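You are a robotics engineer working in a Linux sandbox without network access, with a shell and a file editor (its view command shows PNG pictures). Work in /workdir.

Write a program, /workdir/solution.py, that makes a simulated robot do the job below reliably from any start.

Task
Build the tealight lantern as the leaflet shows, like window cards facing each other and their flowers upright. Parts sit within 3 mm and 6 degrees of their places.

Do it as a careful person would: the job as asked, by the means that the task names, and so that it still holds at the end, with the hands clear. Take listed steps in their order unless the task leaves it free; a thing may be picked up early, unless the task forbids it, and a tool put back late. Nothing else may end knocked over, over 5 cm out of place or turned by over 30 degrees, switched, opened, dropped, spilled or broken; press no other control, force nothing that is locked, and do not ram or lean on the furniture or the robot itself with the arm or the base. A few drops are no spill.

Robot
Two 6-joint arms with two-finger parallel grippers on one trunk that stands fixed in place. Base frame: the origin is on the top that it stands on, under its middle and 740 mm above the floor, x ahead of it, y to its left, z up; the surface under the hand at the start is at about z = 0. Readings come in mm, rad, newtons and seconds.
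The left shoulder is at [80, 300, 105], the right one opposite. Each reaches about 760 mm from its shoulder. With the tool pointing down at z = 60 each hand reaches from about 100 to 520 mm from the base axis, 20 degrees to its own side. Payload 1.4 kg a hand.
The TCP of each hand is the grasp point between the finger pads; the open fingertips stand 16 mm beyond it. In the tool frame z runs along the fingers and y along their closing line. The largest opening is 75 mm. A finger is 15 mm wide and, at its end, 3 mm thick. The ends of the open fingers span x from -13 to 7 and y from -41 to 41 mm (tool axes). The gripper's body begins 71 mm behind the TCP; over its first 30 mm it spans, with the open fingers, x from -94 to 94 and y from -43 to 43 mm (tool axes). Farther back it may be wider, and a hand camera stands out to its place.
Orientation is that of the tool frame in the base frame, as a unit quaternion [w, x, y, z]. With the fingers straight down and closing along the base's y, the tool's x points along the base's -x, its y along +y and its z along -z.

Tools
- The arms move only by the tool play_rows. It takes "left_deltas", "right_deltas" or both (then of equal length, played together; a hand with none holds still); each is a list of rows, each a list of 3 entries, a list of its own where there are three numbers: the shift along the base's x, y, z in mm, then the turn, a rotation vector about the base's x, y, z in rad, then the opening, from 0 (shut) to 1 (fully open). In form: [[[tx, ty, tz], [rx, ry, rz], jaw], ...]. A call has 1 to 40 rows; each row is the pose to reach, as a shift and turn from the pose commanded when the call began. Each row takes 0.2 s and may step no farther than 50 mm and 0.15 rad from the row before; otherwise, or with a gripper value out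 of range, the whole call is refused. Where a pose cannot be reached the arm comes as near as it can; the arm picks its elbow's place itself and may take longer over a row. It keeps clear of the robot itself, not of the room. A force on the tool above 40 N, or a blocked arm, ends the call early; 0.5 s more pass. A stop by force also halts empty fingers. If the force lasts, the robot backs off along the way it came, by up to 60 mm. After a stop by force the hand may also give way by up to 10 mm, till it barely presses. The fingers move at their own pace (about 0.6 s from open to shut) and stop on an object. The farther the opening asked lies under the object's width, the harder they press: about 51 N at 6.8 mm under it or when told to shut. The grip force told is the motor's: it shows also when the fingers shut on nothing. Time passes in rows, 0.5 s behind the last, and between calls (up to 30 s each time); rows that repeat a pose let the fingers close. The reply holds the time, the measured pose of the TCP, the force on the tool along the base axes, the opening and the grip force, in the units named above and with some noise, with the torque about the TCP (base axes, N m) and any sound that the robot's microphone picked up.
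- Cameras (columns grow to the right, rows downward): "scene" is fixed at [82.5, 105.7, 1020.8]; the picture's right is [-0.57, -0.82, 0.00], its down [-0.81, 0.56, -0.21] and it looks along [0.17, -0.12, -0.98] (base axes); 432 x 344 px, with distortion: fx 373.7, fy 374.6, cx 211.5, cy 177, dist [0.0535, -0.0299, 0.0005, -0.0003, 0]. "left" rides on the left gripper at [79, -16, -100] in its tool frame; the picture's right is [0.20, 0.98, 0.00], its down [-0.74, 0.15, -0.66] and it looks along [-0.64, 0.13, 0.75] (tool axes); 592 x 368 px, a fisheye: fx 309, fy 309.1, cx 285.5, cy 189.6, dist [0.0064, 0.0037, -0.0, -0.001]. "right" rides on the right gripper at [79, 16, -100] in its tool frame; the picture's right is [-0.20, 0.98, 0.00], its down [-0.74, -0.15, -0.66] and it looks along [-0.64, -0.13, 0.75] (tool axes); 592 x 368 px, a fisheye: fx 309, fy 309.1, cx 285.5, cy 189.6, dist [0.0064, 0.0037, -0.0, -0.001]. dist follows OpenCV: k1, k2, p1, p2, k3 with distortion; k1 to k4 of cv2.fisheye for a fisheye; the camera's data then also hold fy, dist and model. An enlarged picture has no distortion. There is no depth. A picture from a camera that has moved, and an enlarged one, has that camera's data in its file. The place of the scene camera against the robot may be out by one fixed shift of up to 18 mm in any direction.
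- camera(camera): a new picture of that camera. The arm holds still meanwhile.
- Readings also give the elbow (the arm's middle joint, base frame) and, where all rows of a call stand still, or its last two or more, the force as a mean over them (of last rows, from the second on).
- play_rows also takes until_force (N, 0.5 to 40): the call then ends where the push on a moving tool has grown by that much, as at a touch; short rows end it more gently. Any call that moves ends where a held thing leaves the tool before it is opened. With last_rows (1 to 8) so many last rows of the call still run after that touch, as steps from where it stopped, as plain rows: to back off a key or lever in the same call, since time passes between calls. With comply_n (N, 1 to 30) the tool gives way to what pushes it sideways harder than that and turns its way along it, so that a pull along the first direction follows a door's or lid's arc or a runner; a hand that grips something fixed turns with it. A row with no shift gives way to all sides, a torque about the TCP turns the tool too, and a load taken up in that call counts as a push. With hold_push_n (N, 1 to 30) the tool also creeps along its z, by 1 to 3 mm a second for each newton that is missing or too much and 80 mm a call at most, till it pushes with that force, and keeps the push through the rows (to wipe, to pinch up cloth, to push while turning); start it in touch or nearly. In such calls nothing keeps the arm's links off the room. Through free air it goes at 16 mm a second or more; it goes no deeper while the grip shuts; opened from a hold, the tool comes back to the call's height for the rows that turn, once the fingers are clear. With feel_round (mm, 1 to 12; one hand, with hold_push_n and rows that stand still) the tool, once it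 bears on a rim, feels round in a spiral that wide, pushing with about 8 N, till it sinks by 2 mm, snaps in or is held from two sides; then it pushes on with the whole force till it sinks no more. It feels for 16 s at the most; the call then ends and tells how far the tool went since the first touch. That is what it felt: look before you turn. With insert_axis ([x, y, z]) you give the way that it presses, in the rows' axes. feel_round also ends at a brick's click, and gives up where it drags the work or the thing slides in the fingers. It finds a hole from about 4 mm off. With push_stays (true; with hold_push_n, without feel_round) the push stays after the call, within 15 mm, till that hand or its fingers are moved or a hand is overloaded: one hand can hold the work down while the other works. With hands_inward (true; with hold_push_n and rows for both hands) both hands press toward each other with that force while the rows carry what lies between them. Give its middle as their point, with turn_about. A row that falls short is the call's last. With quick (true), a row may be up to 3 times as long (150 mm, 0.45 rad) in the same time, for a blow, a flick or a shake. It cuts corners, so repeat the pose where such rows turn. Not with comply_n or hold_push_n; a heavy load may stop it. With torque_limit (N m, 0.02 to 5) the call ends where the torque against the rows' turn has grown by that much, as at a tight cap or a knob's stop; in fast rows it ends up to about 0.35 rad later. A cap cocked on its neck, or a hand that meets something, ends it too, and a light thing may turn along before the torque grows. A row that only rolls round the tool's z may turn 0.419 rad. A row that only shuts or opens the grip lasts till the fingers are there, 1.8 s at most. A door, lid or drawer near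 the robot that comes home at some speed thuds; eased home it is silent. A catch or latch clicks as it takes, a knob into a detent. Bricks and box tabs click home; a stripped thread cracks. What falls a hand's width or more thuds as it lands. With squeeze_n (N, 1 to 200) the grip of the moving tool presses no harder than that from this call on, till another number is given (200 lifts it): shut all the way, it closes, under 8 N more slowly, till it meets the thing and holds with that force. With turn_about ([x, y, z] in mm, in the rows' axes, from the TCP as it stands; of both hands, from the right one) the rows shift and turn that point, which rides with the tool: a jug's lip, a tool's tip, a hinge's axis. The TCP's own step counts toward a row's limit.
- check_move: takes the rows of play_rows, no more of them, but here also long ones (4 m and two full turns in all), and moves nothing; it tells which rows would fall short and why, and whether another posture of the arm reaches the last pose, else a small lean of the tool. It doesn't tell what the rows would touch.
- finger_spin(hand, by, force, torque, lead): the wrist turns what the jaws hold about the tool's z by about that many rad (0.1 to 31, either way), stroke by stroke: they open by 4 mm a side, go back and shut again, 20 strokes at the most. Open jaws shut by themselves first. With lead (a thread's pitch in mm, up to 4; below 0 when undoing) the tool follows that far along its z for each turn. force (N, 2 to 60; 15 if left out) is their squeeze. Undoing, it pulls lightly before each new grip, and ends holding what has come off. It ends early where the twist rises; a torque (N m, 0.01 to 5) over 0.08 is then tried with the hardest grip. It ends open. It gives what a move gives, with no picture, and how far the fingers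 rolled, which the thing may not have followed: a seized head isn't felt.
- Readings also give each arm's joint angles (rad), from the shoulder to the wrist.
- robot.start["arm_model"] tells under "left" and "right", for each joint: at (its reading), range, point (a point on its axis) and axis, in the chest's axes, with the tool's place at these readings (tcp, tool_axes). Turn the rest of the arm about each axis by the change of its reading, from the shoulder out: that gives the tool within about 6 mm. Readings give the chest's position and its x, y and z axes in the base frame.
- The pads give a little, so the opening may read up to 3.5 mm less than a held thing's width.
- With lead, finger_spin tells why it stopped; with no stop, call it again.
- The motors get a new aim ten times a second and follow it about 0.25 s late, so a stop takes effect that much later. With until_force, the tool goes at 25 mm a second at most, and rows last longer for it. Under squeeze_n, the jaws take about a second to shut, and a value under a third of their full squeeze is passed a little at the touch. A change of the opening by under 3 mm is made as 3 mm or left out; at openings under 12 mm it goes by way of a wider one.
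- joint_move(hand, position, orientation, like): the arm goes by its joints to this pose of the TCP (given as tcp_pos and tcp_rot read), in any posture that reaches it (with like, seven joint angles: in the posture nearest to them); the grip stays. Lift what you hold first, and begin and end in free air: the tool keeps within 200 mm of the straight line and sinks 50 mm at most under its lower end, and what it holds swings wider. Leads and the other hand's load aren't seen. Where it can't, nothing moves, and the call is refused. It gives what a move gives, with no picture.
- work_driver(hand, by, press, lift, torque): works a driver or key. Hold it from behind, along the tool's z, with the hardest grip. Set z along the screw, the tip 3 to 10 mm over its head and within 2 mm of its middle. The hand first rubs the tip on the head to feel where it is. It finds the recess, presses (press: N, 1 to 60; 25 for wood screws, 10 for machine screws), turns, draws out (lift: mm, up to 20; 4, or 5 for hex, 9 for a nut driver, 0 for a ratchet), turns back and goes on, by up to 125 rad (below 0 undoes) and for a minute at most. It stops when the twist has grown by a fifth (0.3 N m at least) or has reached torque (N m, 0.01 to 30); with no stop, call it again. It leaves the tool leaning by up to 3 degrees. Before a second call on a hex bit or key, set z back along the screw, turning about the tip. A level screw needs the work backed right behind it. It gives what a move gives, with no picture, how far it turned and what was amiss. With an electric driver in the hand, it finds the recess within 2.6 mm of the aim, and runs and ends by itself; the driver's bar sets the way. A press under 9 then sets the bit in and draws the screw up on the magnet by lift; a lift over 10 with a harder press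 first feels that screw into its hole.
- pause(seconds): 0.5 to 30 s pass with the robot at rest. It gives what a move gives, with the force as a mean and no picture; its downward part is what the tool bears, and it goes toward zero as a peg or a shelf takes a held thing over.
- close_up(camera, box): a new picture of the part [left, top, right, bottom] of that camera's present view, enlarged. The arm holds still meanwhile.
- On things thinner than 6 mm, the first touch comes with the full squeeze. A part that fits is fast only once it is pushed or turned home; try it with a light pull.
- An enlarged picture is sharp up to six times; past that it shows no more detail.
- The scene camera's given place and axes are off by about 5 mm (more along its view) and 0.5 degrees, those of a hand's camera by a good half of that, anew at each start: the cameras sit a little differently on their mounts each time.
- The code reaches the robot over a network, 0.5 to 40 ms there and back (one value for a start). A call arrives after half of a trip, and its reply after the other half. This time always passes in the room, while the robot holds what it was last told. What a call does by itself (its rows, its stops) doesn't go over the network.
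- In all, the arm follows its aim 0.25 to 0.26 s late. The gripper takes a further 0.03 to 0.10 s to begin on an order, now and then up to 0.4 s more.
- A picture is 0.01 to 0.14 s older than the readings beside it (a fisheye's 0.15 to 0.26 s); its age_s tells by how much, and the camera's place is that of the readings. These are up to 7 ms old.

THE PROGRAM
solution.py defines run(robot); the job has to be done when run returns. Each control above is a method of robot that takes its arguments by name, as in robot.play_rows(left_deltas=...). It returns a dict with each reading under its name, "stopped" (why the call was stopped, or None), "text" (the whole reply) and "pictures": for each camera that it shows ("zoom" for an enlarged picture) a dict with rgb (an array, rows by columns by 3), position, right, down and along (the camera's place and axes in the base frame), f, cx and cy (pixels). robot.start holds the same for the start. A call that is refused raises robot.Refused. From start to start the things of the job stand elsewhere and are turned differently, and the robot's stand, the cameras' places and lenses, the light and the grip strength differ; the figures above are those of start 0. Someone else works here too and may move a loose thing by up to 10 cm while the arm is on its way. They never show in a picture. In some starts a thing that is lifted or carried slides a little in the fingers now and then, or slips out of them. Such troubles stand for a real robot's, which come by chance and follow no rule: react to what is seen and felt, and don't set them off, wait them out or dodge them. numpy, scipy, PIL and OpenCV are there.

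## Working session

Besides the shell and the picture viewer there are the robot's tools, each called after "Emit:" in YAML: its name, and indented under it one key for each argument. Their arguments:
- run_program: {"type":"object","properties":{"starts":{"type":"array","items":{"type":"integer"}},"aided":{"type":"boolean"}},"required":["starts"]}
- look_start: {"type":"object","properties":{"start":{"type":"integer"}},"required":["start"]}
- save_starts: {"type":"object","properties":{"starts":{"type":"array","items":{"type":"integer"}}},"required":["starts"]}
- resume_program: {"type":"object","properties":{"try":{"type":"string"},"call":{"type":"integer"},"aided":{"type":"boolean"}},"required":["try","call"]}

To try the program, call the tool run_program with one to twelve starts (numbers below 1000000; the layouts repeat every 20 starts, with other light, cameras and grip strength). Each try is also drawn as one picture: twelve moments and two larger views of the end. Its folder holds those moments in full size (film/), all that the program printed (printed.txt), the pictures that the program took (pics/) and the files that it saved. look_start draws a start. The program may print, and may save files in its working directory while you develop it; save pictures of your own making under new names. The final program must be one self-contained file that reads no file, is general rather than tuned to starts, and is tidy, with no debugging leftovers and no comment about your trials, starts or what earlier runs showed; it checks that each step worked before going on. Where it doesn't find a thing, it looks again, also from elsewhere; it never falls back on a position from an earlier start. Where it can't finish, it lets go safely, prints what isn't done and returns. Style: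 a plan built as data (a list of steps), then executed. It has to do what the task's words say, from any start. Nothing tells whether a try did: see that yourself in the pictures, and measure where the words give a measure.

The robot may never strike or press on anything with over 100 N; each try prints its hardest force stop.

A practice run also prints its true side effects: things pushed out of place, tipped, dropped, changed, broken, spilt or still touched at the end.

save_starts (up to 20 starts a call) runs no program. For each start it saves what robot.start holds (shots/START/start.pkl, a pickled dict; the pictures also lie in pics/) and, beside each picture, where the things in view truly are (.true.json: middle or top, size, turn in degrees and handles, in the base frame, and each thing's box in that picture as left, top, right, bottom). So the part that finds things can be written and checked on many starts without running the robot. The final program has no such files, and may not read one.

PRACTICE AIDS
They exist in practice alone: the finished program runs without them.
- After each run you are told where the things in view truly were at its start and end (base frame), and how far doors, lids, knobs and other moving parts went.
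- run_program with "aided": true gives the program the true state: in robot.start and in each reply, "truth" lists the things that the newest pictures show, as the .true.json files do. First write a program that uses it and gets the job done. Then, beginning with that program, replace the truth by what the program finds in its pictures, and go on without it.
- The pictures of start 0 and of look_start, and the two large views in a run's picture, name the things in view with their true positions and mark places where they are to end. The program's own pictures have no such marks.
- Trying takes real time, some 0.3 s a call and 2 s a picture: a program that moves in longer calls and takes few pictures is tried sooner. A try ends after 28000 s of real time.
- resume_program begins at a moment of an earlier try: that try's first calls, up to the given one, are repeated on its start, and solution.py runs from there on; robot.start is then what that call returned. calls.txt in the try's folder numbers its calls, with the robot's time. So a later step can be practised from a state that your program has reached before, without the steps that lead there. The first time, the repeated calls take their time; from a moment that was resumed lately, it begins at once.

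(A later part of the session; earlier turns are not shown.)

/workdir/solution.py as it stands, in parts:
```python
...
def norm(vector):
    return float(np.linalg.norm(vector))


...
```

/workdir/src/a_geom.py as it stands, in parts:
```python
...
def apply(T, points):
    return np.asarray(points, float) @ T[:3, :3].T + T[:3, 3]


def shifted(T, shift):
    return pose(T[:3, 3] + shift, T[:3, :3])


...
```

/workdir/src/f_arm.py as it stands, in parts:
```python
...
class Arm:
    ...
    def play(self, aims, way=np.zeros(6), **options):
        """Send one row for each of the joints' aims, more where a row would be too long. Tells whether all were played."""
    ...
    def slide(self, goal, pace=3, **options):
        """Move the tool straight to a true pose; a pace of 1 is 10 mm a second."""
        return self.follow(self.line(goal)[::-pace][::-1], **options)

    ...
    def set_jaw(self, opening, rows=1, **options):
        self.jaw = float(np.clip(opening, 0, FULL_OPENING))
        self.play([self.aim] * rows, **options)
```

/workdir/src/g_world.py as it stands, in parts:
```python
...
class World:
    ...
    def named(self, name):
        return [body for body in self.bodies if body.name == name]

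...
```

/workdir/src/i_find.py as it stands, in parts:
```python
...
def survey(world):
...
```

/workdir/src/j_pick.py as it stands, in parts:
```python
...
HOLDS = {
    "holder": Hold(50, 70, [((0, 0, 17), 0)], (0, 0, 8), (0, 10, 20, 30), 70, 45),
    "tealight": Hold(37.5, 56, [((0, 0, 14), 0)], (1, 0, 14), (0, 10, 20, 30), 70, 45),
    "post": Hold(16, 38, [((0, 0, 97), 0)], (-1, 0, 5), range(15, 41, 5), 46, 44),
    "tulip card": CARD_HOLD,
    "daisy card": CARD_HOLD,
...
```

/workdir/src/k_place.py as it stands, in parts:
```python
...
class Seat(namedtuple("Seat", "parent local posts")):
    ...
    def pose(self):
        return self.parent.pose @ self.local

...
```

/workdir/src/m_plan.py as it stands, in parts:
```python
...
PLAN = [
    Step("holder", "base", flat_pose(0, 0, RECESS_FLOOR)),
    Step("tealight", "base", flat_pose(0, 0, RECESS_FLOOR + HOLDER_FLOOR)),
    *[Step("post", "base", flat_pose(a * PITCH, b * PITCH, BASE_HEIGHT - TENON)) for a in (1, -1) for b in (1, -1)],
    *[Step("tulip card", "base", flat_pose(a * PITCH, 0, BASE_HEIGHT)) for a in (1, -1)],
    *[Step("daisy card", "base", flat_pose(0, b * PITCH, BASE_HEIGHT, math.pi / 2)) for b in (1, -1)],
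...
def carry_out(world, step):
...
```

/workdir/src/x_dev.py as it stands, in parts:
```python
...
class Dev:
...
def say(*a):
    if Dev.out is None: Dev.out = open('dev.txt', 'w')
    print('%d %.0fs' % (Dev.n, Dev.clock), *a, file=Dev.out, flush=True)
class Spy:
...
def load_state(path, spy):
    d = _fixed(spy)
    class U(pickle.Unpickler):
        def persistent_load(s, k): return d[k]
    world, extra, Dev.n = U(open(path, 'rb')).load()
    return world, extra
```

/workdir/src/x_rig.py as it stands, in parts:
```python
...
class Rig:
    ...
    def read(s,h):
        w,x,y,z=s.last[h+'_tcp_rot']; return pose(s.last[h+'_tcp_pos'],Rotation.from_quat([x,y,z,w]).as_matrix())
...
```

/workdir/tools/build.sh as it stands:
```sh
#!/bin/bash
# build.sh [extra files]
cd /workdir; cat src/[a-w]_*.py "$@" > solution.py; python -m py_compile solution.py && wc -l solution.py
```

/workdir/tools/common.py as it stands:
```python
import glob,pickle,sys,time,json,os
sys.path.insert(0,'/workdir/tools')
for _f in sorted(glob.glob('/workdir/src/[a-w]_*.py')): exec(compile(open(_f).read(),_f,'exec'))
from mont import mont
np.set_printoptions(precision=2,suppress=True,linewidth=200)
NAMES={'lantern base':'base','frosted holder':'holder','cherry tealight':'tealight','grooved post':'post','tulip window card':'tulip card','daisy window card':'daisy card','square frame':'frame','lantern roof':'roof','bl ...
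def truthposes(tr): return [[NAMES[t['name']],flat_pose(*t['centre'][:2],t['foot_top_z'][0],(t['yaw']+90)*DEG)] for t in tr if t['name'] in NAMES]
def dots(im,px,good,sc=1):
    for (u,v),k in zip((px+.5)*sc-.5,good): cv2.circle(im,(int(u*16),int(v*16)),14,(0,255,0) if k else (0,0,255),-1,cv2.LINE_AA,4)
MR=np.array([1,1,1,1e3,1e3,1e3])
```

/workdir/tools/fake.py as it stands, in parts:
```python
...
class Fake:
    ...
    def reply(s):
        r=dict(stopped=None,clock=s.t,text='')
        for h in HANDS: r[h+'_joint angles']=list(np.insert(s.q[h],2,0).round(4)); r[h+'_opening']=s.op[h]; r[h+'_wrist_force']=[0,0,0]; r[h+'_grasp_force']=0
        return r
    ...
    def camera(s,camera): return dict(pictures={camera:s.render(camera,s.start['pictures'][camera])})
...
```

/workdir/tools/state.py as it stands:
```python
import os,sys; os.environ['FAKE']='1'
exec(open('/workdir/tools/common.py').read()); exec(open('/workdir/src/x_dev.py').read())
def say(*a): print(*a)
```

Emit:
run_program:
  starts: [104,105,106,107,108,109,110,111,112,113,114,115]
  aided: true

```text
start 104: the program ran to its end; ended at 698 s after 455 calls; force stops 0; side effects: none; picture: runs/013_start104/film.png
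truly, at the start (base frame, mm): lantern base middle [261.0, 39.0, 18.0], turned -90.0 degrees; frosted holder middle [404.0, 121.0, 21.0], turned 66.0 degrees; cherry tealight middle [380.0, 3.0, 17.0], turned 150.0 degrees; grooved post middle [222.0, 179.0, 70.0], turned -90.0 degrees; grooved post middle [302.0, 178.0, 70.0], turned -90.0 degrees; grooved post middle [220.0, -101.0, 70.0], turned -90.0 degrees; grooved post middle [300.0, -102.0, 70.0], turned -90.0 degrees; tulip window card middle [198.0, 294.0, 57.0], turned -90.0 degrees; tulip window card middle [196.0, -216.0, 57.0], turned -90.0 degrees; daisy window card middle [263.0, 294.0, 57.0], turned -90.0 degrees; daisy window card middle [261.0, -216.0, 57.0], turned -90.0 degrees; square frame middle [380.0, 281.0, 15.0], turned 47.0 degrees; lantern roof middle [370.0, -253.0, 39.0], turned 40.0 degrees; leaflet middle [579.0, 130.0, 133.0], turned -90.0 degrees; blue project board middle [296.0, 38.0, 11.0], turned -90.0 degrees
truly, at the end (base frame, mm): lantern base middle [261.0, 39.0, 18.0], turned -90.0 degrees; grooved post middle [219.0, 81.0, 76.0], turned -180.0 degrees; grooved post middle [304.0, 81.0, 76.0], turned -90.0 degrees; grooved post middle [219.0, -3.0, 76.0], turned -90.0 degrees; grooved post middle [303.0, -3.0, 76.0], turned 0.0 degrees; tulip window card middle [219.0, 39.0, 75.0], turned -90.0 degrees; daisy window card middle [261.0, 81.0, 75.0], turned 0.0 degrees; daisy window card middle [262.0, -4.0, 75.0], turned 180.0 degrees; square frame middle [262.0, 39.0, 130.0], turned 0.0 degrees; lantern roof middle [262.0, 39.0, 159.0], turned 90.0 degrees; blue project board middle [296.0, 38.0, 11.0], turned -90.0 degrees; leaflet middle [579.0, 130.0, 133.0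], turned -90.0 degrees

start 105: the program ran to its end; ended at 718 s after 456 calls; force stops 0; side effects: none; picture: runs/013_start105/film.png
truly, at the start (base frame, mm): lantern base middle [315.0, -58.0, 18.0], turned -89.0 degrees; frosted holder middle [415.0, 69.0, 21.0], turned -111.0 degrees; cherry tealight middle [462.0, -169.0, 17.0], turned 160.0 degrees; grooved post middle [274.0, 82.0, 70.0], turned -89.0 degrees; grooved post middle [354.0, 83.0, 70.0], turned -89.0 degrees; grooved post middle [277.0, -198.0, 70.0], turned -89.0 degrees; grooved post middle [357.0, -197.0, 70.0], turned -89.0 degrees; tulip window card middle [248.0, 197.0, 57.0], turned -89.0 degrees; tulip window card middle [254.0, -313.0, 57.0], turned -89.0 degrees; daisy window card middle [313.0, 197.0, 57.0], turned -89.0 degrees; daisy window card middle [319.0, -313.0, 57.0], turned -89.0 degrees; square frame middle [429.0, 259.0, 15.0], turned -152.0 degrees; lantern roof middle [442.0, -343.0, 39.0], turned -21.0 degrees; blue project board middle [350.0, -57.0, 11.0], turned -89.0 degrees; leaflet middle [634.0, 0.0, 133.0], turned -90.0 degrees
truly, at the end (base frame, mm): lantern base middle [315.0, -58.0, 18.0], turned -89.0 degrees; grooved post middle [272.0, -16.0, 76.0], turned -89.0 degrees; grooved post middle [357.0, -15.0, 76.0], turned -89.0 degrees; grooved post middle [273.0, -100.0, 76.0], turned -89.0 degrees; tulip window card middle [273.0, -59.0, 75.0], turned -90.0 degrees; daisy window card middle [314.0, -16.0, 75.0], turned -179.0 degrees; daisy window card middle [315.0, -100.0, 75.0], turned 1.0 degrees; square frame middle [315.0, -58.0, 130.0], turned -179.0 degrees; lantern roof middle [315.0, -59.0, 159.0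], turned 1.0 degrees; blue project board middle [350.0, -57.0, 11.0], turned -89.0 degrees; leaflet middle [634.0, 0.0, 133.0], turned -90.0 degrees

start 106: the program ran to its end; ended at 687 s after 422 calls; force stops 0; side effects: none; picture: runs/013_start106/film.png
truly, at the start (base frame, mm): lantern base middle [316.0, 54.0, 18.0], turned -91.0 degrees; frosted holder middle [482.0, 137.0, 21.0], turned 77.0 degrees; cherry tealight middle [345.0, 147.0, 17.0], turned 80.0 degrees; grooved post middle [278.0, 195.0, 70.0], turned -91.0 degrees; grooved post middle [358.0, 193.0, 70.0], turned -91.0 degrees; grooved post middle [273.0, -85.0, 70.0], turned -91.0 degrees; grooved post middle [353.0, -87.0, 70.0], turned -91.0 degrees; tulip window card middle [256.0, 310.0, 57.0], turned -91.0 degrees; tulip window card middle [247.0, -200.0, 57.0], turned -91.0 degrees; daisy window card middle [321.0, 309.0, 57.0], turned -91.0 degrees; daisy window card middle [312.0, -201.0, 57.0], turned -91.0 degrees; square frame middle [431.0, 370.0, 15.0], turned -107.0 degrees; lantern roof middle [437.0, -279.0, 39.0], turned -178.0 degrees; blue project board middle [351.0, 53.0, 11.0], turned -91.0 degrees; leaflet middle [633.0, 101.0, 133.0], turned -89.0 degrees
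truly, at the end (base frame, mm): lantern base middle [316.0, 54.0, 18.0], turned -91.0 degrees; grooved post middle [274.0, 97.0, 76.0], turned 179.0 degrees; grooved post middle [359.0, 95.0, 76.0], turned -94.0 degrees; grooved post middle [273.0, 12.0, 76.0], turned -91.0 degrees; grooved post middle [357.0, 11.0, 76.0], turned -1.0 degrees; tulip window card middle [273.0, 54.0, 75.0], turned -92.0 degrees; daisy window card middle [316.0, 96.0, 75.0], turned 179.0 degrees; daisy window card middle [314.0, 11.0, 75.0], turned 179.0 degrees; square frame middle [316.0, 54.0, 130.0], turned 179.0 degrees; lantern roof middle [317.0, 54.0, 159.0], turned -91.0 degrees; blue project board middle [351.0, 53.0, 11.0], turned -91.0 degrees; leaflet middle [633.0, 101.0, 133.0], turned -89.0 degrees

start 107: the program ran to its end; ended at 672 s after 433 calls; force stops 0; side effects: none; picture: runs/013_start107/film.png
truly, at the start (base frame, mm): lantern base middle [314.0, 21.0, 18.0], turned -89.0 degrees; frosted holder middle [427.0, 0.0, 21.0], turned 94.0 degrees; cherry tealight middle [370.0, 219.0, 17.0], turned 165.0 degrees; grooved post middle [272.0, 160.0, 70.0], turned -89.0 degrees; grooved post middle [352.0, 162.0, 70.0], turned -89.0 degrees; grooved post middle [276.0, -120.0, 70.0], turned -89.0 degrees; grooved post middle [356.0, -118.0, 70.0], turned -89.0 degrees; tulip window card middle [245.0, 275.0, 57.0], turned -89.0 degrees; tulip window card middle [254.0, -235.0, 57.0], turned -89.0 degrees; daisy window card middle [310.0, 276.0, 57.0], turned -89.0 degrees; daisy window card middle [319.0, -234.0, 57.0], turned -89.0 degrees; square frame middle [489.0, 325.0, 15.0], turned -60.0 degrees; lantern roof middle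 [450.0, -275.0, 39.0], turned -113.0 degrees; blue project board middle [349.0, 22.0, 11.0], turned -89.0 degrees; leaflet middle [634.0, 0.0, 133.0], turned -90.0 degrees
truly, at the end (base frame, mm): lantern base middle [314.0, 21.0, 18.0], turned -89.0 degrees; grooved post middle [271.0, 63.0, 76.0], turned -179.0 degrees; grooved post middle [355.0, 64.0, 76.0], turned -89.0 degrees; grooved post middle [272.0, -22.0, 76.0], turned 1.0 degrees; grooved post middle [356.0, -20.0, 76.0], turned -89.0 degrees; tulip window card middle [272.0, 20.0, 75.0], turned -90.0 degrees; daisy window card middle [313.0, 64.0, 75.0], turned 1.0 degrees; daisy window card middle [314.0, -22.0, 75.0], turned -179.0 degrees; square frame middle [314.0, 21.0, 130.0], turned -89.0 degrees; lantern roof middle [315.0, 22.0, 159.0], turned -89.0 degrees; blue project board middle [349.0, 22.0, 11.0], turned -89.0 degrees; leaflet middle [634.0, 0.0, 133.0], turned -90.0 degrees

start 108: the program ran to its end; ended at 687 s after 446 calls; force stops 0; side effects: none; picture: runs/013_start108/film.png
truly, at the start (base frame, mm): lantern base middle [264.0, 42.0, 18.0], turned -92.0 degrees; frosted holder middle [400.0, 151.0, 21.0], turned 163.0 degrees; cherry tealight middle [386.0, 79.0, 17.0], turned 167.0 degrees; grooved post middle [228.0, 184.0, 70.0], turned -92.0 degrees; grooved post middle [308.0, 181.0, 70.0], turned -92.0 degrees; grooved post middle [219.0, -96.0, 70.0], turned -92.0 degrees; grooved post middle [299.0, -99.0, 70.0], turned -92.0 degrees; tulip window card middle [208.0, 299.0, 57.0], turned -92.0 degrees; tulip window card middle [191.0, -210.0, 57.0], turned -92.0 degrees; daisy window card middle [273.0, 297.0, 57.0],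 turned -92.0 degrees; daisy window card middle [256.0, -213.0, 57.0], turned -92.0 degrees; square frame middle [401.0, 293.0, 15.0], turned -80.0 degrees; lantern roof middle [375.0, -280.0, 39.0], turned -117.0 degrees; blue project board middle [299.0, 41.0, 11.0], turned -92.0 degrees; leaflet middle [584.0, 50.0, 133.0], turned -90.0 degrees
truly, at the end (base frame, mm): lantern base middle [264.0, 42.0, 18.0], turned -92.0 degrees; grooved post middle [223.0, 86.0, 76.0], turned 178.0 degrees; grooved post middle [307.0, 83.0, 76.0], turned -92.0 degrees; grooved post middle [220.0, 2.0, 76.0], turned -92.0 degrees; grooved post middle [304.0, -1.0, 76.0], turned -2.0 degrees; tulip window card middle [221.0, 43.0, 75.0], turned -91.0 degrees; daisy window card middle [264.0, 85.0, 75.0], turned -2.0 degrees; daisy window card middle [263.0, 0.0, 75.0], turned 178.0 degrees; square frame middle [263.0, 42.0, 130.0], turned -92.0 degrees; lantern roof middle [264.0, 43.0, 159.0], turned -92.0 degrees; blue project board middle [299.0, 41.0, 11.0], turned -92.0 degrees; leaflet middle [584.0, 50.0, 133.0], turned -90.0 degrees

start 109: the program ran to its end; ended at 683 s after 422 calls; force stops 0; side effects: none; picture: runs/013_start109/film.png
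truly, at the start (base frame, mm): lantern base middle [266.0, -37.0, 18.0], turned -90.0 degrees; frosted holder middle [407.0, -36.0, 21.0], turned 54.0 degrees; cherry tealight middle [432.0, -120.0, 17.0], turned -132.0 degrees; grooved post middle [225.0, 103.0, 70.0], turned -90.0 degrees; grooved post middle [305.0, 104.0, 70.0], turned -90.0 degrees; grooved post middle [227.0, -177.0, 70.0], turned -90.0 degrees; grooved post middle [307.0, -176.0, 70.0], turned -90.0 degrees; tulip window card middle [204.0, -292.0, 57.0], turned -90.0 degrees; daisy window card middle [265.0, 218.0, 57.0], turned -90.0 degrees; daisy window card middle [269.0, -292.0, 57.0], turned -90.0 degrees; square frame middle [371.0, 291.0, 15.0], turned 169.0 degrees; lantern roof middle [359.0, -279.0, 39.0], turned -102.0 degrees; blue project board middle [301.0, -36.0, 11.0], turned -90.0 degrees; leaflet middle [584.0, -50.0, 133.0], turned -90.0 degrees
truly, at the end (base frame, mm): lantern base middle [266.0, -37.0, 18.0], turned -90.0 degrees; grooved post middle [224.0, 5.0, 76.0], turned -90.0 degrees; grooved post middle [308.0, 6.0, 76.0], turned -180.0 degrees; grooved post middle [224.0, -79.0, 76.0], turned 0.0 degrees; tulip window card middle [224.0, -37.0, 75.0], turned -90.0 degrees; daisy window card middle [265.0, 6.0, 75.0], turned 1.0 degrees; square frame middle [267.0, -37.0, 130.0], turned -180.0 degrees; lantern roof middle [267.0, -36.0, 159.0], turned -90.0 degrees; blue project board middle [301.0, -36.0, 11.0], turned -90.0 degrees; leaflet middle [584.0, -50.0, 133.0], turned -90.0 degrees

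start 110: the program ran to its end; ended at 682 s after 410 calls; force stops 0; side effects: none; picture: runs/013_start110/film.png
truly, at the start (base frame, mm): lantern base middle [312.0, 110.0, 18.0], turned -89.0 degrees; frosted holder middle [461.0, 218.0, 21.0], turned 109.0 degrees; cherry tealight middle [478.0, 113.0, 17.0], turned 58.0 degrees; grooved post middle [270.0, 249.0, 70.0], turned -89.0 degrees; grooved post middle [350.0, 251.0, 70.0], turned -89.0 degrees; grooved post middle [354.0, -29.0, 70.0], turned -89.0 degrees; tulip window card middle [243.0, 364.0, 57.0], turned -89.0 degrees; tulip window card middle [252.0, -146.0, 57.0], turned -89.0 degrees; daisy window card middle [308.0, 365.0, 57.0], turned -89.0 degrees; daisy window card middle [317.0, -145.0, 57.0], turned -89.0 degrees; square frame middle [507.0, 403.0, 14.0], turned 9.0 degrees; lantern roof middle [436.0, -219.0, 39.0], turned 3.0 degrees; blue project board middle [347.0, 111.0, 11.0], turned -89.0 degrees; leaflet middle [633.0, 106.0, 133.0], turned -89.0 degrees
truly, at the end (base frame, mm): lantern base middle [312.0, 110.0, 18.0], turned -89.0 degrees; grooved post middle [269.0, 152.0, 76.0], turned -89.0 degrees; grooved post middle [353.0, 153.0, 76.0], turned -90.0 degrees; grooved post middle [270.0, 68.0, 76.0], turned -89.0 degrees; grooved post middle [354.0, 69.0, 76.0], turned 1.0 degrees; tulip window card middle [353.0, 111.0, 75.0], turned 91.0 degrees; tulip window card middle [270.0, 110.0, 75.0], turned -89.0 degrees; daisy window card middle [311.0, 152.0, 75.0], turned -179.0 degrees; daisy window card middle [312.0, 69.0, 75.0], turned 1.0 degrees; square frame middle [312.0, 111.0, 130.0], turned 1.0 degrees; lantern roof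 middle [312.0, 111.0, 159.0], turned 90.0 degrees; blue project board middle [347.0, 111.0, 11.0], turned -89.0 degrees; leaflet middle [633.0, 106.0, 133.0], turned -89.0 degrees

start 111: the program ran to its end; ended at 726 s after 461 calls; force stops 0; side effects: none; picture: runs/013_start111/film.png
truly, at the start (base frame, mm): lantern base middle [313.0, 100.0, 18.0], turned -92.0 degrees; frosted holder middle [467.0, -29.0, 21.0], turned -165.0 degrees; cherry tealight middle [462.0, 77.0, 17.0], turned -10.0 degrees; grooved post middle [277.0, 242.0, 70.0], turned -92.0 degrees; grooved post middle [357.0, 239.0, 70.0], turned -92.0 degrees; grooved post middle [269.0, -38.0, 70.0], turned -92.0 degrees; grooved post middle [349.0, -41.0, 70.0], turned -92.0 degrees; tulip window card middle [256.0, 357.0, 57.0], turned -92.0 degrees; daisy window card middle [321.0, 355.0, 57.0], turned -92.0 degrees; daisy window card middle [306.0, -155.0, 57.0], turned -92.0 degrees; square frame middle [407.0, 336.0, 15.0], turned 109.0 degrees; lantern roof middle [424.0, -189.0, 39.0], turned -98.0 degrees; blue project board middle [348.0, 99.0, 11.0], turned -92.0 degrees; leaflet middle [635.0, 49.0, 133.0], turned -90.0 degrees; black project board middle [529.0, 50.0, -216.0], turned -90.0 degrees
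truly, at the end (base frame, mm): lantern base middle [313.0, 100.0, 18.0], turned -92.0 degrees; grooved post middle [272.0, 144.0, 76.0], turned -92.0 degrees; grooved post middle [356.0, 141.0, 76.0], turned -92.0 degrees; grooved post middle [269.0, 60.0, 76.0], turned -92.0 degrees; grooved post middle [353.0, 57.0, 76.0], turned -2.0 degrees; tulip window card middle [355.0, 99.0, 75.0], turned 88.0 degrees; tulip window card middle [270.0, 102.0, 75.0], turned -92.0 degrees; daisy window card middle [314.0, 143.0, 75.0], turned 178.0 degrees; daisy window card middle [311.0, 59.0, 75.0], turned -1.0 degrees; square frame middle [312.0, 101.0, 130.0], turned 88.0 degrees; lantern roof middle [313.0, 101.0, 159.0], turned -92.0 degrees; blue project board middle [348.0, 99.0, 11.0], turned -92.0 degrees; leaflet middle [635.0, 49.0, 133.0], turned -90.0 degrees

start 112: the program ran to its end; ended at 735 s after 459 calls; force stops 0; side effects: none; picture: runs/013_start112/film.png
truly, at the start (base frame, mm): lantern base middle [268.0, 47.0, 18.0], turned -90.0 degrees; frosted holder middle [416.0, 54.0, 21.0], turned -81.0 degrees; cherry tealight middle [390.0, -77.0, 17.0], turned 58.0 degrees; grooved post middle [229.0, 187.0, 70.0], turned -90.0 degrees; grooved post middle [309.0, 187.0, 70.0], turned -90.0 degrees; grooved post middle [308.0, -93.0, 70.0], turned -90.0 degrees; tulip window card middle [205.0, 302.0, 57.0], turned -90.0 degrees; tulip window card middle [203.0, -208.0, 57.0], turned -90.0 degrees; daisy window card middle [270.0, 302.0, 57.0], turned -90.0 degrees; daisy window card middle [268.0, -208.0, 57.0], turned -90.0 degrees; square frame middle [399.0, 271.0, 15.0], turned -90.0 degrees; lantern roof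 middle [391.0, -246.0, 39.0], turned -3.0 degrees; blue project board middle [303.0, 47.0, 11.0], turned -90.0 degrees; leaflet middle [580.0, 48.0, 133.0], turned -90.0 degrees; black project board middle [479.0, 50.0, -216.0], turned -90.0 degrees
truly, at the end (base frame, mm): lantern base middle [268.0, 47.0, 18.0], turned -90.0 degrees; grooved post middle [226.0, 89.0, 76.0], turned 180.0 degrees; grooved post middle [310.0, 89.0, 76.0], turned -90.0 degrees; grooved post middle [226.0, 5.0, 76.0], turned -91.0 degrees; grooved post middle [310.0, 5.0, 76.0], turned 0.0 degrees; tulip window card middle [226.0, 48.0, 75.0], turned 90.0 degrees; daisy window card middle [269.0, 89.0, 75.0], turned -180.0 degrees; daisy window card middle [268.0, 5.0, 75.0], turned 180.0 degrees; square frame middle [268.0, 47.0, 130.0], turned 179.0 degrees; lantern roof middle [268.0, 46.0, 159.0], turned 89.0 degrees; blue project board middle [303.0, 47.0, 11.0], turned -90.0 degrees; leaflet middle [580.0, 48.0, 133.0], turned -90.0 degrees

start 113: the program ran to its end; ended at 675 s after 428 calls; force stops 0; side effects: none; picture: runs/013_start113/film.png
truly, at the start (base frame, mm): lantern base middle [309.0, -96.0, 18.0], turned -90.0 degrees; frosted holder middle [416.0, -55.0, 21.0], turned 177.0 degrees; cherry tealight middle [418.0, -201.0, 17.0], turned 157.0 degrees; grooved post middle [270.0, 45.0, 70.0], turned -90.0 degrees; grooved post middle [350.0, 44.0, 70.0], turned -90.0 degrees; grooved post middle [268.0, -235.0, 70.0], turned -90.0 degrees; grooved post middle [348.0, -236.0, 70.0], turned -90.0 degrees; tulip window card middle [247.0, 160.0, 57.0], turned -90.0 degrees; tulip window card middle [243.0, -350.0, 57.0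], turned -90.0 degrees; daisy window card middle [312.0, 159.0, 57.0], turned -90.0 degrees; daisy window card middle [308.0, -351.0, 57.0], turned -90.0 degrees; square frame middle [444.0, 186.0, 15.0], turned 72.0 degrees; lantern roof middle [480.0, -401.0, 39.0], turned 33.0 degrees; blue project board middle [344.0, -96.0, 11.0], turned -90.0 degrees; leaflet middle [625.0, -30.0, 133.0], turned -90.0 degrees; black project board middle [529.0, -50.0, -216.0], turned -90.0 degrees
truly, at the end (base frame, mm): lantern base middle [309.0, -96.0, 18.0], turned -90.0 degrees; grooved post middle [268.0, -53.0, 76.0], turned -90.0 degrees; grooved post middle [352.0, -54.0, 76.0], turned -90.0 degrees; grooved post middle [267.0, -138.0, 76.0], turned -90.0 degrees; grooved post middle [351.0, -138.0, 76.0], turned -90.0 degrees; tulip window card middle [268.0, -96.0, 75.0], turned -91.0 degrees; daisy window card middle [310.0, -54.0, 75.0], turned 180.0 degrees; daisy window card middle [309.0, -138.0, 75.0], turned 0.0 degrees; square frame middle [310.0, -96.0, 130.0], turned 89.0 degrees; lantern roof middle [310.0, -96.0, 159.0], turned 89.0 degrees; blue project board middle [344.0, -96.0, 11.0], turned -90.0 degrees; leaflet middle [625.0, -30.0, 133.0], turned -90.0 degrees

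start 114: the program ran to its end; ended at 651 s after 407 calls; force stops 0; side effects: none; picture: runs/013_start114/film.png
truly, at the start (base frame, mm): lantern base middle [307.0, -49.0, 18.0], turned -91.0 degrees; frosted holder middle [474.0, 65.0, 21.0], turned -126.0 degrees; cherry tealight middle [481.0, -65.0, 17.0], turned 83.0 degrees; grooved post middle [271.0, 92.0, 70.0], turned -91.0 degrees; grooved post middle [351.0, 90.0, 70.0], turned -91.0 degrees; grooved post middle [264.0, -188.0, 70.0], turned -91.0 degrees; grooved post middle [344.0, -189.0, 70.0], turned -91.0 degrees; tulip window card middle [249.0, 208.0, 57.0], turned -91.0 degrees; tulip window card middle [237.0, -302.0, 57.0], turned -91.0 degrees; daisy window card middle [314.0, 206.0, 57.0], turned -91.0 degrees; daisy window card middle [302.0, -304.0, 57.0], turned -91.0 degrees; square frame middle [419.0, 261.0, 15.0], turned 73.0 degrees; lantern roof middle [405.0, -336.0, 39.0], turned -55.0 degrees; blue project board middle [342.0, -49.0, 11.0], turned -91.0 degrees; leaflet middle [634.0, -50.0, 133.0], turned -90.0 degrees
truly, at the end (base frame, mm): lantern base middle [307.0, -49.0, 18.0], turned -91.0 degrees; grooved post middle [266.0, -6.0, 76.0], turned 178.0 degrees; grooved post middle [351.0, -7.0, 76.0], turned -91.0 degrees; grooved post middle [264.0, -90.0, 76.0], turned -1.0 degrees; grooved post middle [349.0, -92.0, 76.0], turned -91.0 degrees; tulip window card middle [265.0, -47.0, 75.0], turned -91.0 degrees; daisy window card middle [308.0, -7.0, 75.0], turned -1.0 degrees; daisy window card middle [307.0, -91.0, 75.0], turned 178.0 degrees; square frame middle [307.0, -49.0, 130.0], turned -1.0 degrees; lantern roof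 middle [308.0, -49.0, 159.0], turned -1.0 degrees; blue project board middle [342.0, -49.0, 11.0], turned -91.0 degrees; leaflet middle [634.0, -50.0, 133.0], turned -90.0 degrees

start 115: the program ran to its end; ended at 322 s after 208 calls; force stops 0; side effects: lantern pane2 is still touched; picture: runs/013_start115/film.png
truly, at the start (base frame, mm): lantern base middle [274.0, -44.0, 18.0], turned -90.0 degrees; frosted holder middle [411.0, -36.0, 21.0], turned 98.0 degrees; cherry tealight middle [386.0, -227.0, 17.0], turned 111.0 degrees; grooved post middle [314.0, 96.0, 70.0], turned -90.0 degrees; grooved post middle [234.0, -184.0, 70.0], turned -90.0 degrees; grooved post middle [314.0, -184.0, 70.0], turned -90.0 degrees; tulip window card middle [209.0, 211.0, 57.0], turned -90.0 degrees; tulip window card middle [210.0, -299.0, 57.0], turned -90.0 degrees; daisy window card middle [274.0, 211.0, 57.0], turned -90.0 degrees; daisy window card middle [275.0, -299.0, 57.0], turned -90.0 degrees; square frame middle [403.0, 181.0, 15.0], turned -90.0 degrees; lantern roof middle [391.0, -366.0, 39.0], turned -134.0 degrees; blue project board middle [309.0, -44.0, 11.0], turned -90.0 degrees; leaflet middle [584.0, -50.0, 133.0], turned -90.0 degrees; green project board middle [199.0, -50.0, -151.0], turned -90.0 degrees; black project board middle [479.0, -50.0, -216.0], turned -90.0 degrees
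truly, at the end (base frame, mm): lantern base middle [274.0, -44.0, 18.0], turned -90.0 degrees; frosted holder middle [274.0, -45.0, 36.0], turned -178.0 degrees; cherry tealight middle [273.0, -47.0, 36.0], turned 93.0 degrees; grooved post middle [232.0, -2.0, 76.0], turned -90.0 degrees; grooved post middle [316.0, -2.0, 76.0], turned 180.0 degrees; grooved post middle [232.0, -86.0, 76.0], turned 0.0 degrees; grooved post middle [316.0, -86.0, 76.0], turned -90.0 degrees; tulip window card middle [211.0, 211.0, 57.0], turned -90.0 degrees; tulip window card middle [210.0, -299.0, 57.0], turned -90.0 degrees; daisy window card middle [276.0, 211.0, 57.0], turned -90.0 degrees; daisy window card middle [277.0, -299.0, 57.0], turned -90.0 degrees; square frame middle [403.0, 181.0, 15.0], turned -90.0 degrees; lantern roof middle [391.0, -366.0, 39.0], turned -134.0 degrees; blue project board middle [309.0, -44.0, 11.0], turned -90.0 degrees; green project board middle [199.0, -50.0, -151.0], turned -90.0 degrees; leaflet middle [584.0, -50.0, 133.0], turned -90.0 degrees
```

```bash
cd /workdir; cp solution.py tools/sol_013.py; cat > tools/odd.py <<'E'
# only what is unusual
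import sys,re,numpy as np
for d in sys.argv[1:]:
    out=[]; n=c=0; H=[]; name=''; g=0; A=[];C=[]
    for l in open(d+'/dev.txt'):
        w=l.split()
        if 'Trouble:' in l or 'Error' in l or 'Slipped:' in l: out.append(l.strip()[:150])
        if len(w)<3: continue
        k=w[2]; v=lambda i=0:np.array([float(x) for x in re.findall(r'\[(.*?)\]',l)[i].replace(',',' ').split()])
        add=lambda s:out.append('%s %s %s'%(w[0],name,s))
        if k=='grasp':
            name=w[3][:4]; c=0; H=[]; g+=1
            if g>1: add('again')
        elif k=='close': c+=1; last=v()
        elif k=='opening':
            C.append(c)
            if c>6: add('c%d %s'%(c,last))
        elif k=='held':
            x=v(); dx=x-(H[-1] if H else 0); H.append(x)
            if abs(dx[:3]).max()>1.5 or abs(dx[3:]).max()>45: add('h%d %s'%(len(H),' '.join('%.0f'%t for t in dx)))
        elif k=='aim': n+=1; last=v()
        elif k=='sunk':
            A.append(n)
            if n>10: add('a%d'%n)
            if float(w[3])<1.5: add('MISS %.1f %s'%(float(w[3]),last))
            n=0
        elif k=='done':
            x=v(); g=0
            if name=='teal' or np.linalg.norm(x[:3])>1.5 or w[-1]=='None' or float(w[-1])<.7: add('=> %.1f %.1f %.1f %s'%(*x[:3],w[-1][:4]))
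        elif k in('!','#'): add(re.sub(r'\.0|,','',' '.join(w[2:]))[:130])
        elif k=='pics': out.append('%s a%.1f c%.1f'%(l.strip(),np.mean(A or [0]),np.mean(C or [0])))
    print(d[-3:],' | '.join(out))
E
python tools/odd.py runs/013_start*; tail -32 runs/013_start115/dev.txt | grep -v "  at \|File\|\^^" | cut -c1-120
```

```text
104 55 teal => -2.3 0.6 0.6 0.77 | 55 teal # [[261 39 18] [260 40 36] [260 41 36]] | 213 tuli MISS 0.9 [-0.6  -0.37  0.12] | 254 tuli h2 3 0 2 2 -30 3 | 455 698s pics 216 a4.0 c2.5
105 24 hold h1 1 0 -1 -15 -50 -15 | 26 hold h2 1 0 1 14 49 0 | 65 teal => -0.7 -2.1 0.9 0.71 | 65 teal # [[315 -58 18] [314 -58 36] [313 -59 36]] | 246 tuli => -0.5 -1.4 0.0 0.83 | 288 tuli => -0.7 1.2 0.5 0.94 | 356 dais h1 -3 -0 0 1 -59 -21 | 358 dais h2 -1 -0 2 -2 -10 -4 | 393 dais h3 4 0 -2 -5 68 21 | 456 717s pics 217 a4.2 c2.7
106 61 teal => -3.5 1.0 -0.1 0.91 | 61 teal # [[316 54 18] [316 53 36] [314 52 36]] | 366 dais => 0.3 3.1 0.5 0.93 | 422 686s pics 200 a3.4 c2.7
107 9 hold again | 52 teal => -1.5 0.7 0.6 0.82 | 52 teal # [[314 21 18] [313 22 36] [314 23 36]] | 100 post a15 | 107 post => 0.1 1.7 -0.0 0.84 | 178 post => -1.8 -0.5 -0.0 0.88 | 317 dais => -0.2 -2.1 0.3 0.99 | 379 fram c8 [-0.24  2.16  0.63] | 433 672s pics 206 a3.8 c2.6
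108 22 hold h1 0 0 -2 -6 -45 -9 | 24 hold h2 -1 0 3 15 48 -2 | 65 teal => -2.7 2.1 0.2 0.74 | 65 teal # [[264 42 18] [262 42 36] [263 45 36]] | 208 tuli MISS 0.9 [0.18 0.06 0.26] | 228 tuli MISS 0.8 [0.27 0.11 2.52] | 446 687s pics 212 a3.4 c2.4
109 61 teal => 0.5 0.9 1.0 0.67 | 61 teal # [[266 -37 18] [266 -37 36] [267 -35 36]] | 64 post again | 422 683s pics 199 a3.4 c2.5
110 55 teal => -1.2 0.7 0.5 0.74 | 55 teal # [[312 110 18] [313 111 36] [312 111 36]] | 160 post => -0.6 1.4 0.1 0.84 | 321 dais h2 2 -0 1 2 9 -8 | 410 682s pics 193 a3.0 c2.3
111 9 hold again | 12 hold again | 34 hold => -1.6 -0.2 0.3 0.95 | 59 teal => -2.0 0.4 -0.1 0.83 | 59 teal # [[313 100 18] [312 99 36] [311 101 36]] | 216 tuli h2 1 0 1 -2 -62 -3 | 461 725s pics 218 a4.5 c2.4
112 30 hold => -1.0 1.2 -0.2 0.95 | 61 teal => 1.5 4.7 1.1 0.58 | 61 teal # [[268 47 18] [270 48 36] [272 49 36]] | 95 post => -0.3 1.7 -0.0 0.86 | 165 post h3 2 -0 -2 -8 -18 -11 | 270 tuli again | 369 dais h1 3 -1 -0 9 45 22 | 371 dais h2 -3 1 0 -7 -39 -23 | 459 roof => -0.3 -1.6 -0.1 0.79 | 459 734s pics 218 a4.2 c2.7
113 9 hold again | 62 teal => -2.0 -0.7 1.1 0.76 | 62 teal # [[309 -96 18] [310 -97 36] [310 -97 36]] | 428 675s pics 201 a3.5 c2.5
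114 55 teal => -1.5 2.3 -0.2 0.89 | 55 teal # [[307 -49 18] [306 -48 36] [307 -45 36]] | 184 post => -1.6 -0.0 0.1 0.83 | 196 tuli h1 -3 -0 -1 4 2 5 | 231 tuli => -0.6 0.3 0.2 0.68 | 407 650s pics 193 a3.3 c2.2
115 59 teal => -3.0 -0.9 0.5 0.85 | 59 teal # [[274 -44 18] [274 -45 36] [273 -47 36]] | 161 post => -1.9 -0.6 -0.0 0.84 | <run_path>.Trouble: the left arm cannot reach that far | 205 322s pics 92 a4.0 c2.6
205 322s Traceback (most recent call last):
    carry_out(world,step); save_state(world,i+1)
    fit_part(world, part, seat)
    arm.slide(shifted(arm.tool.pose, Z * hold.rise_from), 2)
    return self.follow(self.line(goal)[::-pace][::-1], **options)
    raise Trouble(f"the {self.side} arm cannot reach that far")
<run_path>.Trouble: the left arm cannot reach that far

205 322s pics 92
```

```bash
cd /workdir && export OMP_NUM_THREADS=1 OPENBLAS_NUM_THREADS=1; cat > /tmp/tea.py <<'E'
exec(open('/workdir/tools/state.py').read())
for d in sorted(glob.glob('/workdir/runs/%s_start*'%sys.argv[1])):
    seq=[]; lastheld=None
    for f in sorted(glob.glob(d+'/look*.pkl')):
        w,(arm,pic,focus,png,tr)=load_state(f,None); t={x['name']:x for x in tr or []}; tea=w.named('tealight')[0]
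        if 'cherry tealight' not in t or 'lantern base' not in t or 'frosted holder' not in t: continue
        c=t['cherry tealight']; b=np.array(t['lantern base']['centre']); h=t['frosted holder']
        s='(%d %d %d t%d y%d h %d %d)'%(*(c['centre']-b),c['tilt'],c['yaw'],*(h['centre']-b)[:2])
        if arm.held is tea:
            T=arm.tool.pose; lastheld=s+' est %s tilt %s tooly %s grip %s'%((tea.pose-w.base.pose)[:2,3].round(1),(tea.pose[:2,2]*1e3).round(),T[:2,1].round(1),apply(tea.local,[0,0,16]).round(1))
        elif tea.parent is w.base and (not seq or seq[-1][1]!=s): seq.append((Dev.n,s))
    print(d[-3:],lastheld,'->',*['%d%s'%x for x in seq[:3]],len(seq))
E
python /tmp/tea.py 013
```

```text
104 (-1 1 29 t1 y-90 h -1 1) est [-0.8  0.7] tilt [3. 0.] tooly [0.7 0.7] grip [ 0.5  0.3 12.1] -> 55(-1 2 18 t0 y-90 h -1 1) 284(-1 2 17 t0 y-90 h -1 1) 288(-1 2 18 t0 y-90 h -1 1) 5
105 (-1 1 28 t1 y-20 h 0 1) est [-1. -0.] tilt [ 4. -0.] tooly [0.9 0.5] grip [ 1.1 -0.4 12.5] -> 65(-2 -1 18 t0 y-18 h -1 0) 405(-2 -1 17 t0 y-18 h -1 0) 410(-2 -1 18 t0 y-18 h -1 0) 3
106 (-2 0 27 t1 y159 h -1 0) est [-0.1  0.6] tilt [ 3. -5.] tooly [0. 1.] grip [-0.1  0.3 12.6] -> 61(-2 -2 18 t0 y156 h 0 -1) 198(-2 -1 18 t0 y156 h 0 -1) 2
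107 (-1 3 30 t2 y45 h -1 1) est [-0.3  2. ] tilt [ 14. -25.] tooly [0.6 0.8] grip [ 0.9  0.4 11.5] -> 52(0 2 18 t0 y45 h -1 1) 102(0 2 18 t0 y46 h -1 1) 139(0 2 18 t0 y45 h -1 1) 9
108 (-1 1 29 t1 y47 h -1 1) est [0.3 0.2] tilt [ 3. -2.] tooly [0.7 0.7] grip [ 0.5  0.4 11.5] -> 65(-1 3 18 t0 y46 h -2 0) 382(-1 3 17 t0 y46 h -2 0) 385(-1 3 18 t0 y46 h -2 0) 3
109 (-1 0 28 t1 y128 h 0 0) est [-0.8  0. ] tilt [0. 1.] tooly [-0.6  0.8] grip [ 0.9 -0.  12.6] -> 61(1 2 18 t0 y129 h 0 0) 240(1 2 17 t0 y129 h 0 0) 244(1 2 18 t0 y129 h 0 0) 7
110 (-3 1 28 t1 y158 h -1 1) est [-3.3  0.1] tilt [10.  0.] tooly [0.6 0.8] grip [-0.1  0.  11.6] -> 55(0 1 18 t0 y157 h 1 1) 270(0 1 17 t0 y157 h 1 1) 274(0 1 18 t0 y157 h 1 1) 3
111 (-2 2 28 t1 y-10 h -1 1) est [-0.5  0.8] tilt [-2. -3.] tooly [0.7 0.8] grip [ 2.   0.4 12.4] -> 59(-2 1 18 t0 y-12 h -1 -1) 1
112 (-1 0 29 t1 y98 h -1 1) est [-0.1 -0.2] tilt [-2. -0.] tooly [0.6 0.8] grip [ 0.4 -0.3 12. ] -> 61(4 2 18 t0 y100 h 2 1) 165(4 2 17 t0 y100 h 2 1) 169(4 2 18 t0 y100 h 2 1) 7
113 (0 0 30 t0 y-103 h 0 0) est [-0.4  0. ] tilt [ 0. -3.] tooly [-0.9  0.5] grip [ 1.1 -0.4 10.9] -> 62(1 -1 18 t0 y-101 h 1 -1) 377(1 -1 17 t0 y-101 h 1 -1) 380(1 -1 18 t0 y-101 h 1 -1) 3
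114 (-1 2 32 t1 y22 h -1 1) est [-1.1  0.7] tilt [4. 0.] tooly [0.7 0.8] grip [-1.  -0.3 10.9] -> 55(0 4 18 t0 y21 h -1 1) 117(1 4 18 t0 y21 h -1 1) 226(1 3 18 t0 y21 h -1 1) 3
115 (-1 -1 28 t1 y91 h -1 -1) est [-0.5 -0.6] tilt [2. 1.] tooly [-0.7  0.8] grip [ 0.5 -0.1 12.6] -> 59(-1 -3 18 t0 y93 h 0 -1) 1
```

```bash
cd /workdir && cat > src/x_exp7.py <<'E'
def tell(arm,what):
    r=arm.world.robot.camera(camera=arm.side); t={x['name']:x for x in r['truth']}; b=np.array(t['lantern base']['centre'])
    say('#',what,t['cherry tealight']['centre']-b,t['cherry tealight']['tilt'],t['frosted holder']['centre']-b,Dev.reply[arm.side+'_tcp_pos'],arm.opening,((arm.aim-arm.tool.read)*1e3).round())
_let_go=let_go
def let_go(arm):
    part, hold = arm.held, HOLDS[arm.held.name]
    if part.name!='tealight': return _let_go(arm)
    arm.held = None
    tell(arm,'before')
    arm.play([arm.at_ease] * 2); tell(arm,'eased')
    for more in (3, -4):
        arm.set_jaw(hold.width + more, 2); tell(arm,'jaw')
    arm.slide(shifted(arm.tool.pose, Z * min(hold.rise_from, hold.rise_to)), 3); tell(arm,'up')
def run(robot):
    world=World(Spy(robot)); survey(world)
    for step in PLAN[:2]: carry_out(world,step)
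E
tools/build.sh src/x_dev.py src/x_exp7.py
```

```text
1595 solution.py
```

Emit:
run_program:
  starts: [112,114,109]
  aided: true

```text
start 112: the program ran to its end; ended at 93 s after 64 calls; force stops 0; side effects: none; picture: runs/014_start112/film.png
truly, at the start (base frame, mm): lantern base middle [268.0, 47.0, 18.0], turned -90.0 degrees; frosted holder middle [416.0, 54.0, 21.0], turned -81.0 degrees; cherry tealight middle [390.0, -77.0, 17.0], turned 58.0 degrees; grooved post middle [229.0, 187.0, 70.0], turned -90.0 degrees; grooved post middle [309.0, 187.0, 70.0], turned -90.0 degrees; grooved post middle [308.0, -93.0, 70.0], turned -90.0 degrees; tulip window card middle [205.0, 302.0, 57.0], turned -90.0 degrees; tulip window card middle [203.0, -208.0, 57.0], turned -90.0 degrees; daisy window card middle [270.0, 302.0, 57.0], turned -90.0 degrees; daisy window card middle [268.0, -208.0, 57.0], turned -90.0 degrees; square frame middle [399.0, 271.0, 15.0], turned -90.0 degrees; lantern roof middle [391.0, -246.0, 39.0], turned -3.0 degrees; blue project board middle [303.0, 47.0, 11.0], turned -90.0 degrees; leaflet middle [580.0, 48.0, 133.0], turned -90.0 degrees; black project board middle [479.0, 50.0, -216.0], turned -90.0 degrees
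truly, at the end (base frame, mm): lantern base middle [268.0, 47.0, 18.0], turned -90.0 degrees; frosted holder middle [270.0, 48.0, 36.0], turned 58.0 degrees; cherry tealight middle [271.0, 50.0, 36.0], turned 96.0 degrees; grooved post middle [229.0, 187.0, 70.0], turned -90.0 degrees; grooved post middle [309.0, 187.0, 70.0], turned -90.0 degrees; grooved post middle [228.0, -93.0, 70.0], turned -90.0 degrees; grooved post middle [308.0, -93.0, 70.0], turned -90.0 degrees; tulip window card middle [207.0, 302.0, 57.0], turned -90.0 degrees; tulip window card middle [205.0, -208.0, 57.0], turned -90.0 degrees; daisy window card middle [272.0, 302.0, 57.0], turned -90.0 degrees; daisy window card middle [270.0, -208.0, 57.0], turned -90.0 degrees; square frame middle [399.0, 271.0, 15.0], turned -90.0 degrees; lantern roof middle [391.0, -246.0, 39.0], turned -3.0 degrees; blue project board middle [303.0, 47.0, 11.0], turned -90.0 degrees; leaflet middle [580.0, 48.0, 133.0], turned -90.0 degrees; black project board middle [479.0, 50.0, -216.0], turned -90.0 degrees

start 114: the program ran to its end; ended at 93 s after 66 calls; force stops 0; side effects: none; picture: runs/014_start114/film.png
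truly, at the start (base frame, mm): lantern base middle [307.0, -49.0, 18.0], turned -91.0 degrees; frosted holder middle [474.0, 65.0, 21.0], turned -126.0 degrees; cherry tealight middle [481.0, -65.0, 17.0], turned 83.0 degrees; grooved post middle [271.0, 92.0, 70.0], turned -91.0 degrees; grooved post middle [351.0, 90.0, 70.0], turned -91.0 degrees; grooved post middle [264.0, -188.0, 70.0], turned -91.0 degrees; grooved post middle [344.0, -189.0, 70.0], turned -91.0 degrees; tulip window card middle [249.0, 208.0, 57.0], turned -91.0 degrees; tulip window card middle [237.0, -302.0, 57.0], turned -91.0 degrees; daisy window card middle [314.0, 206.0, 57.0], turned -91.0 degrees; daisy window card middle [302.0, -304.0, 57.0], turned -91.0 degrees; square frame middle [419.0, 261.0, 15.0], turned 73.0 degrees; lantern roof middle [405.0, -336.0, 39.0], turned -55.0 degrees; blue project board middle [342.0, -49.0, 11.0], turned -91.0 degrees; leaflet middle [634.0, -50.0, 133.0], turned -90.0 degrees
truly, at the end (base frame, mm): lantern base middle [307.0, -49.0, 18.0], turned -91.0 degrees; frosted holder middle [306.0, -47.0, 37.0], turned -105.0 degrees; cherry tealight middle [307.0, -46.0, 36.0], turned 3.0 degrees; grooved post middle [271.0, 92.0, 70.0], turned -91.0 degrees; grooved post middle [351.0, 90.0, 70.0], turned -91.0 degrees; grooved post middle [264.0, -188.0, 70.0], turned -91.0 degrees; grooved post middle [344.0, -189.0, 70.0], turned -91.0 degrees; tulip window card middle [250.0, 208.0, 57.0], turned -91.0 degrees; tulip window card middle [239.0, -302.0, 57.0], turned -91.0 degrees; daisy window card middle [315.0, 206.0, 57.0], turned -91.0 degrees; daisy window card middle [304.0, -304.0, 57.0], turned -91.0 degrees; square frame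 middle [419.0, 261.0, 15.0], turned 73.0 degrees; lantern roof middle [405.0, -336.0, 39.0], turned -55.0 degrees; blue project board middle [342.0, -49.0, 11.0], turned -91.0 degrees; leaflet middle [634.0, -50.0, 133.0], turned -90.0 degrees

start 109: the program ran to its end; ended at 92 s after 62 calls; force stops 0; side effects: none; picture: runs/014_start109/film.png
truly, at the start (base frame, mm): lantern base middle [266.0, -37.0, 18.0], turned -90.0 degrees; frosted holder middle [407.0, -36.0, 21.0], turned 54.0 degrees; cherry tealight middle [432.0, -120.0, 17.0], turned -132.0 degrees; grooved post middle [225.0, 103.0, 70.0], turned -90.0 degrees; grooved post middle [305.0, 104.0, 70.0], turned -90.0 degrees; grooved post middle [227.0, -177.0, 70.0], turned -90.0 degrees; grooved post middle [307.0, -176.0, 70.0], turned -90.0 degrees; tulip window card middle [204.0, -292.0, 57.0], turned -90.0 degrees; daisy window card middle [265.0, 218.0, 57.0], turned -90.0 degrees; daisy window card middle [269.0, -292.0, 57.0], turned -90.0 degrees; square frame middle [371.0, 291.0, 15.0], turned 169.0 degrees; lantern roof middle [359.0, -279.0, 39.0], turned -102.0 degrees; blue project board middle [301.0, -36.0, 11.0], turned -90.0 degrees; leaflet middle [584.0, -50.0, 133.0], turned -90.0 degrees
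truly, at the end (base frame, mm): lantern base middle [266.0, -37.0, 18.0], turned -90.0 degrees; frosted holder middle [266.0, -38.0, 36.0], turned 134.0 degrees; cherry tealight middle [267.0, -35.0, 36.0], turned 127.0 degrees; grooved post middle [225.0, 103.0, 70.0], turned -90.0 degrees; grooved post middle [305.0, 104.0, 70.0], turned -90.0 degrees; grooved post middle [227.0, -177.0, 70.0], turned -90.0 degrees; grooved post middle [307.0, -176.0, 70.0], turned -90.0 degrees; tulip window card middle [202.0, 218.0, 57.0], turned -90.0 degrees; tulip window card middle [206.0, -292.0, 57.0], turned -90.0 degrees; daisy window card middle [267.0, 218.0, 57.0], turned -90.0 degrees; daisy window card middle [270.0, -292.0, 57.0], turned -90.0 degrees; square frame middle [371.0, 291.0, 15.0], turned 169.0 degrees; lantern roof middle [359.0, -279.0, 39.0], turned -102.0 degrees; blue project board middle [301.0, -36.0, 11.0], turned -90.0 degrees; leaflet middle [584.0, -50.0, 133.0], turned -90.0 degrees
```

```bash
cd /workdir && grep -h "#" runs/014_start*/dev.txt
```

```text
53 87s # before [-1.  0. 28.] 1 [-1. -1. 18.] [268.5, -34.0, 67.2] 36.3 [  3. -21.  12. -17.  11. -10.]
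55 88s # eased [-1.  0. 28.] 1 [-1. -1. 18.] [267.8, -33.5, 67.1] 36.3 [-1. -3. -5. -1.  3. -0.]
57 89s # jaw [ 1.  2. 18.] 0 [ 0. -1. 18.] [267.9, -33.6, 67.1] 40.3 [-1. -3. -5. -1.  1. -0.]
59 90s # jaw [ 1.  2. 18.] 0 [ 0. -1. 18.] [267.9, -33.6, 67.1] 33.2 [-1. -3. -5. -1.  3. -0.]
61 92s # up [ 1.  2. 18.] 0 [ 0. -1. 18.] [268.6, -35.6, 113.1] 33.2 [ -4. -18. -24.  12.   1. -11.]
55 86s # before [ 0. -1. 29.] 2 [ 1.  0. 18.] [269.9, 46.0, 67.9] 36.3 [  6. -29.  17. -21.  11.  13.]
57 88s # eased [ 0. -1. 29.] 2 [ 1.  0. 18.] [270.7, 45.6, 67.8] 36.3 [-0. -4. -6.  1.  1.  2.]
59 89s # jaw [ 3.  3. 18.] 0 [ 2.  1. 18.] [269.5, 44.8, 68.1] 40.2 [-0. -4. -6. -4.  5.  2.]
61 90s # jaw [ 3.  3. 18.] 0 [ 2.  1. 18.] [269.3, 44.9, 68.1] 33.3 [-0. -4. -6. -4.  3.  2.]
63 92s # up [ 3.  3. 18.] 0 [ 2.  1. 18.] [270.2, 43.2, 112.1] 33.3 [ -5.  20. -26.  17.   3.  -8.]
57 86s # before [-1.  3. 30.] 1 [-1.  1. 19.] [311.2, -56.4, 65.7] 36.4 [-10. -22.  15. -12. -14.  10.]
59 88s # eased [-1.  3. 30.] 1 [-1.  1. 19.] [311.0, -56.2, 65.8] 36.4 [-3. -4. -1. -3. -1.  1.]
61 89s # jaw [ 0.  3. 18.] 1 [-1.  2. 19.] [311.1, -56.6, 65.9] 40.1 [-1. -4. -1. -3. -1.  1.]
63 90s # jaw [ 0.  3. 18.] 1 [-1.  2. 19.] [310.8, -56.4, 65.9] 32.1 [-3. -4. -1. -3. -1.  1.]
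65 93s # up [ 0.  3. 18.] 1 [-1.  2. 19.] [312.4, -54.7, 112.6] 32.1 [ -3. -21. -17.  10.   1.   3.]
```

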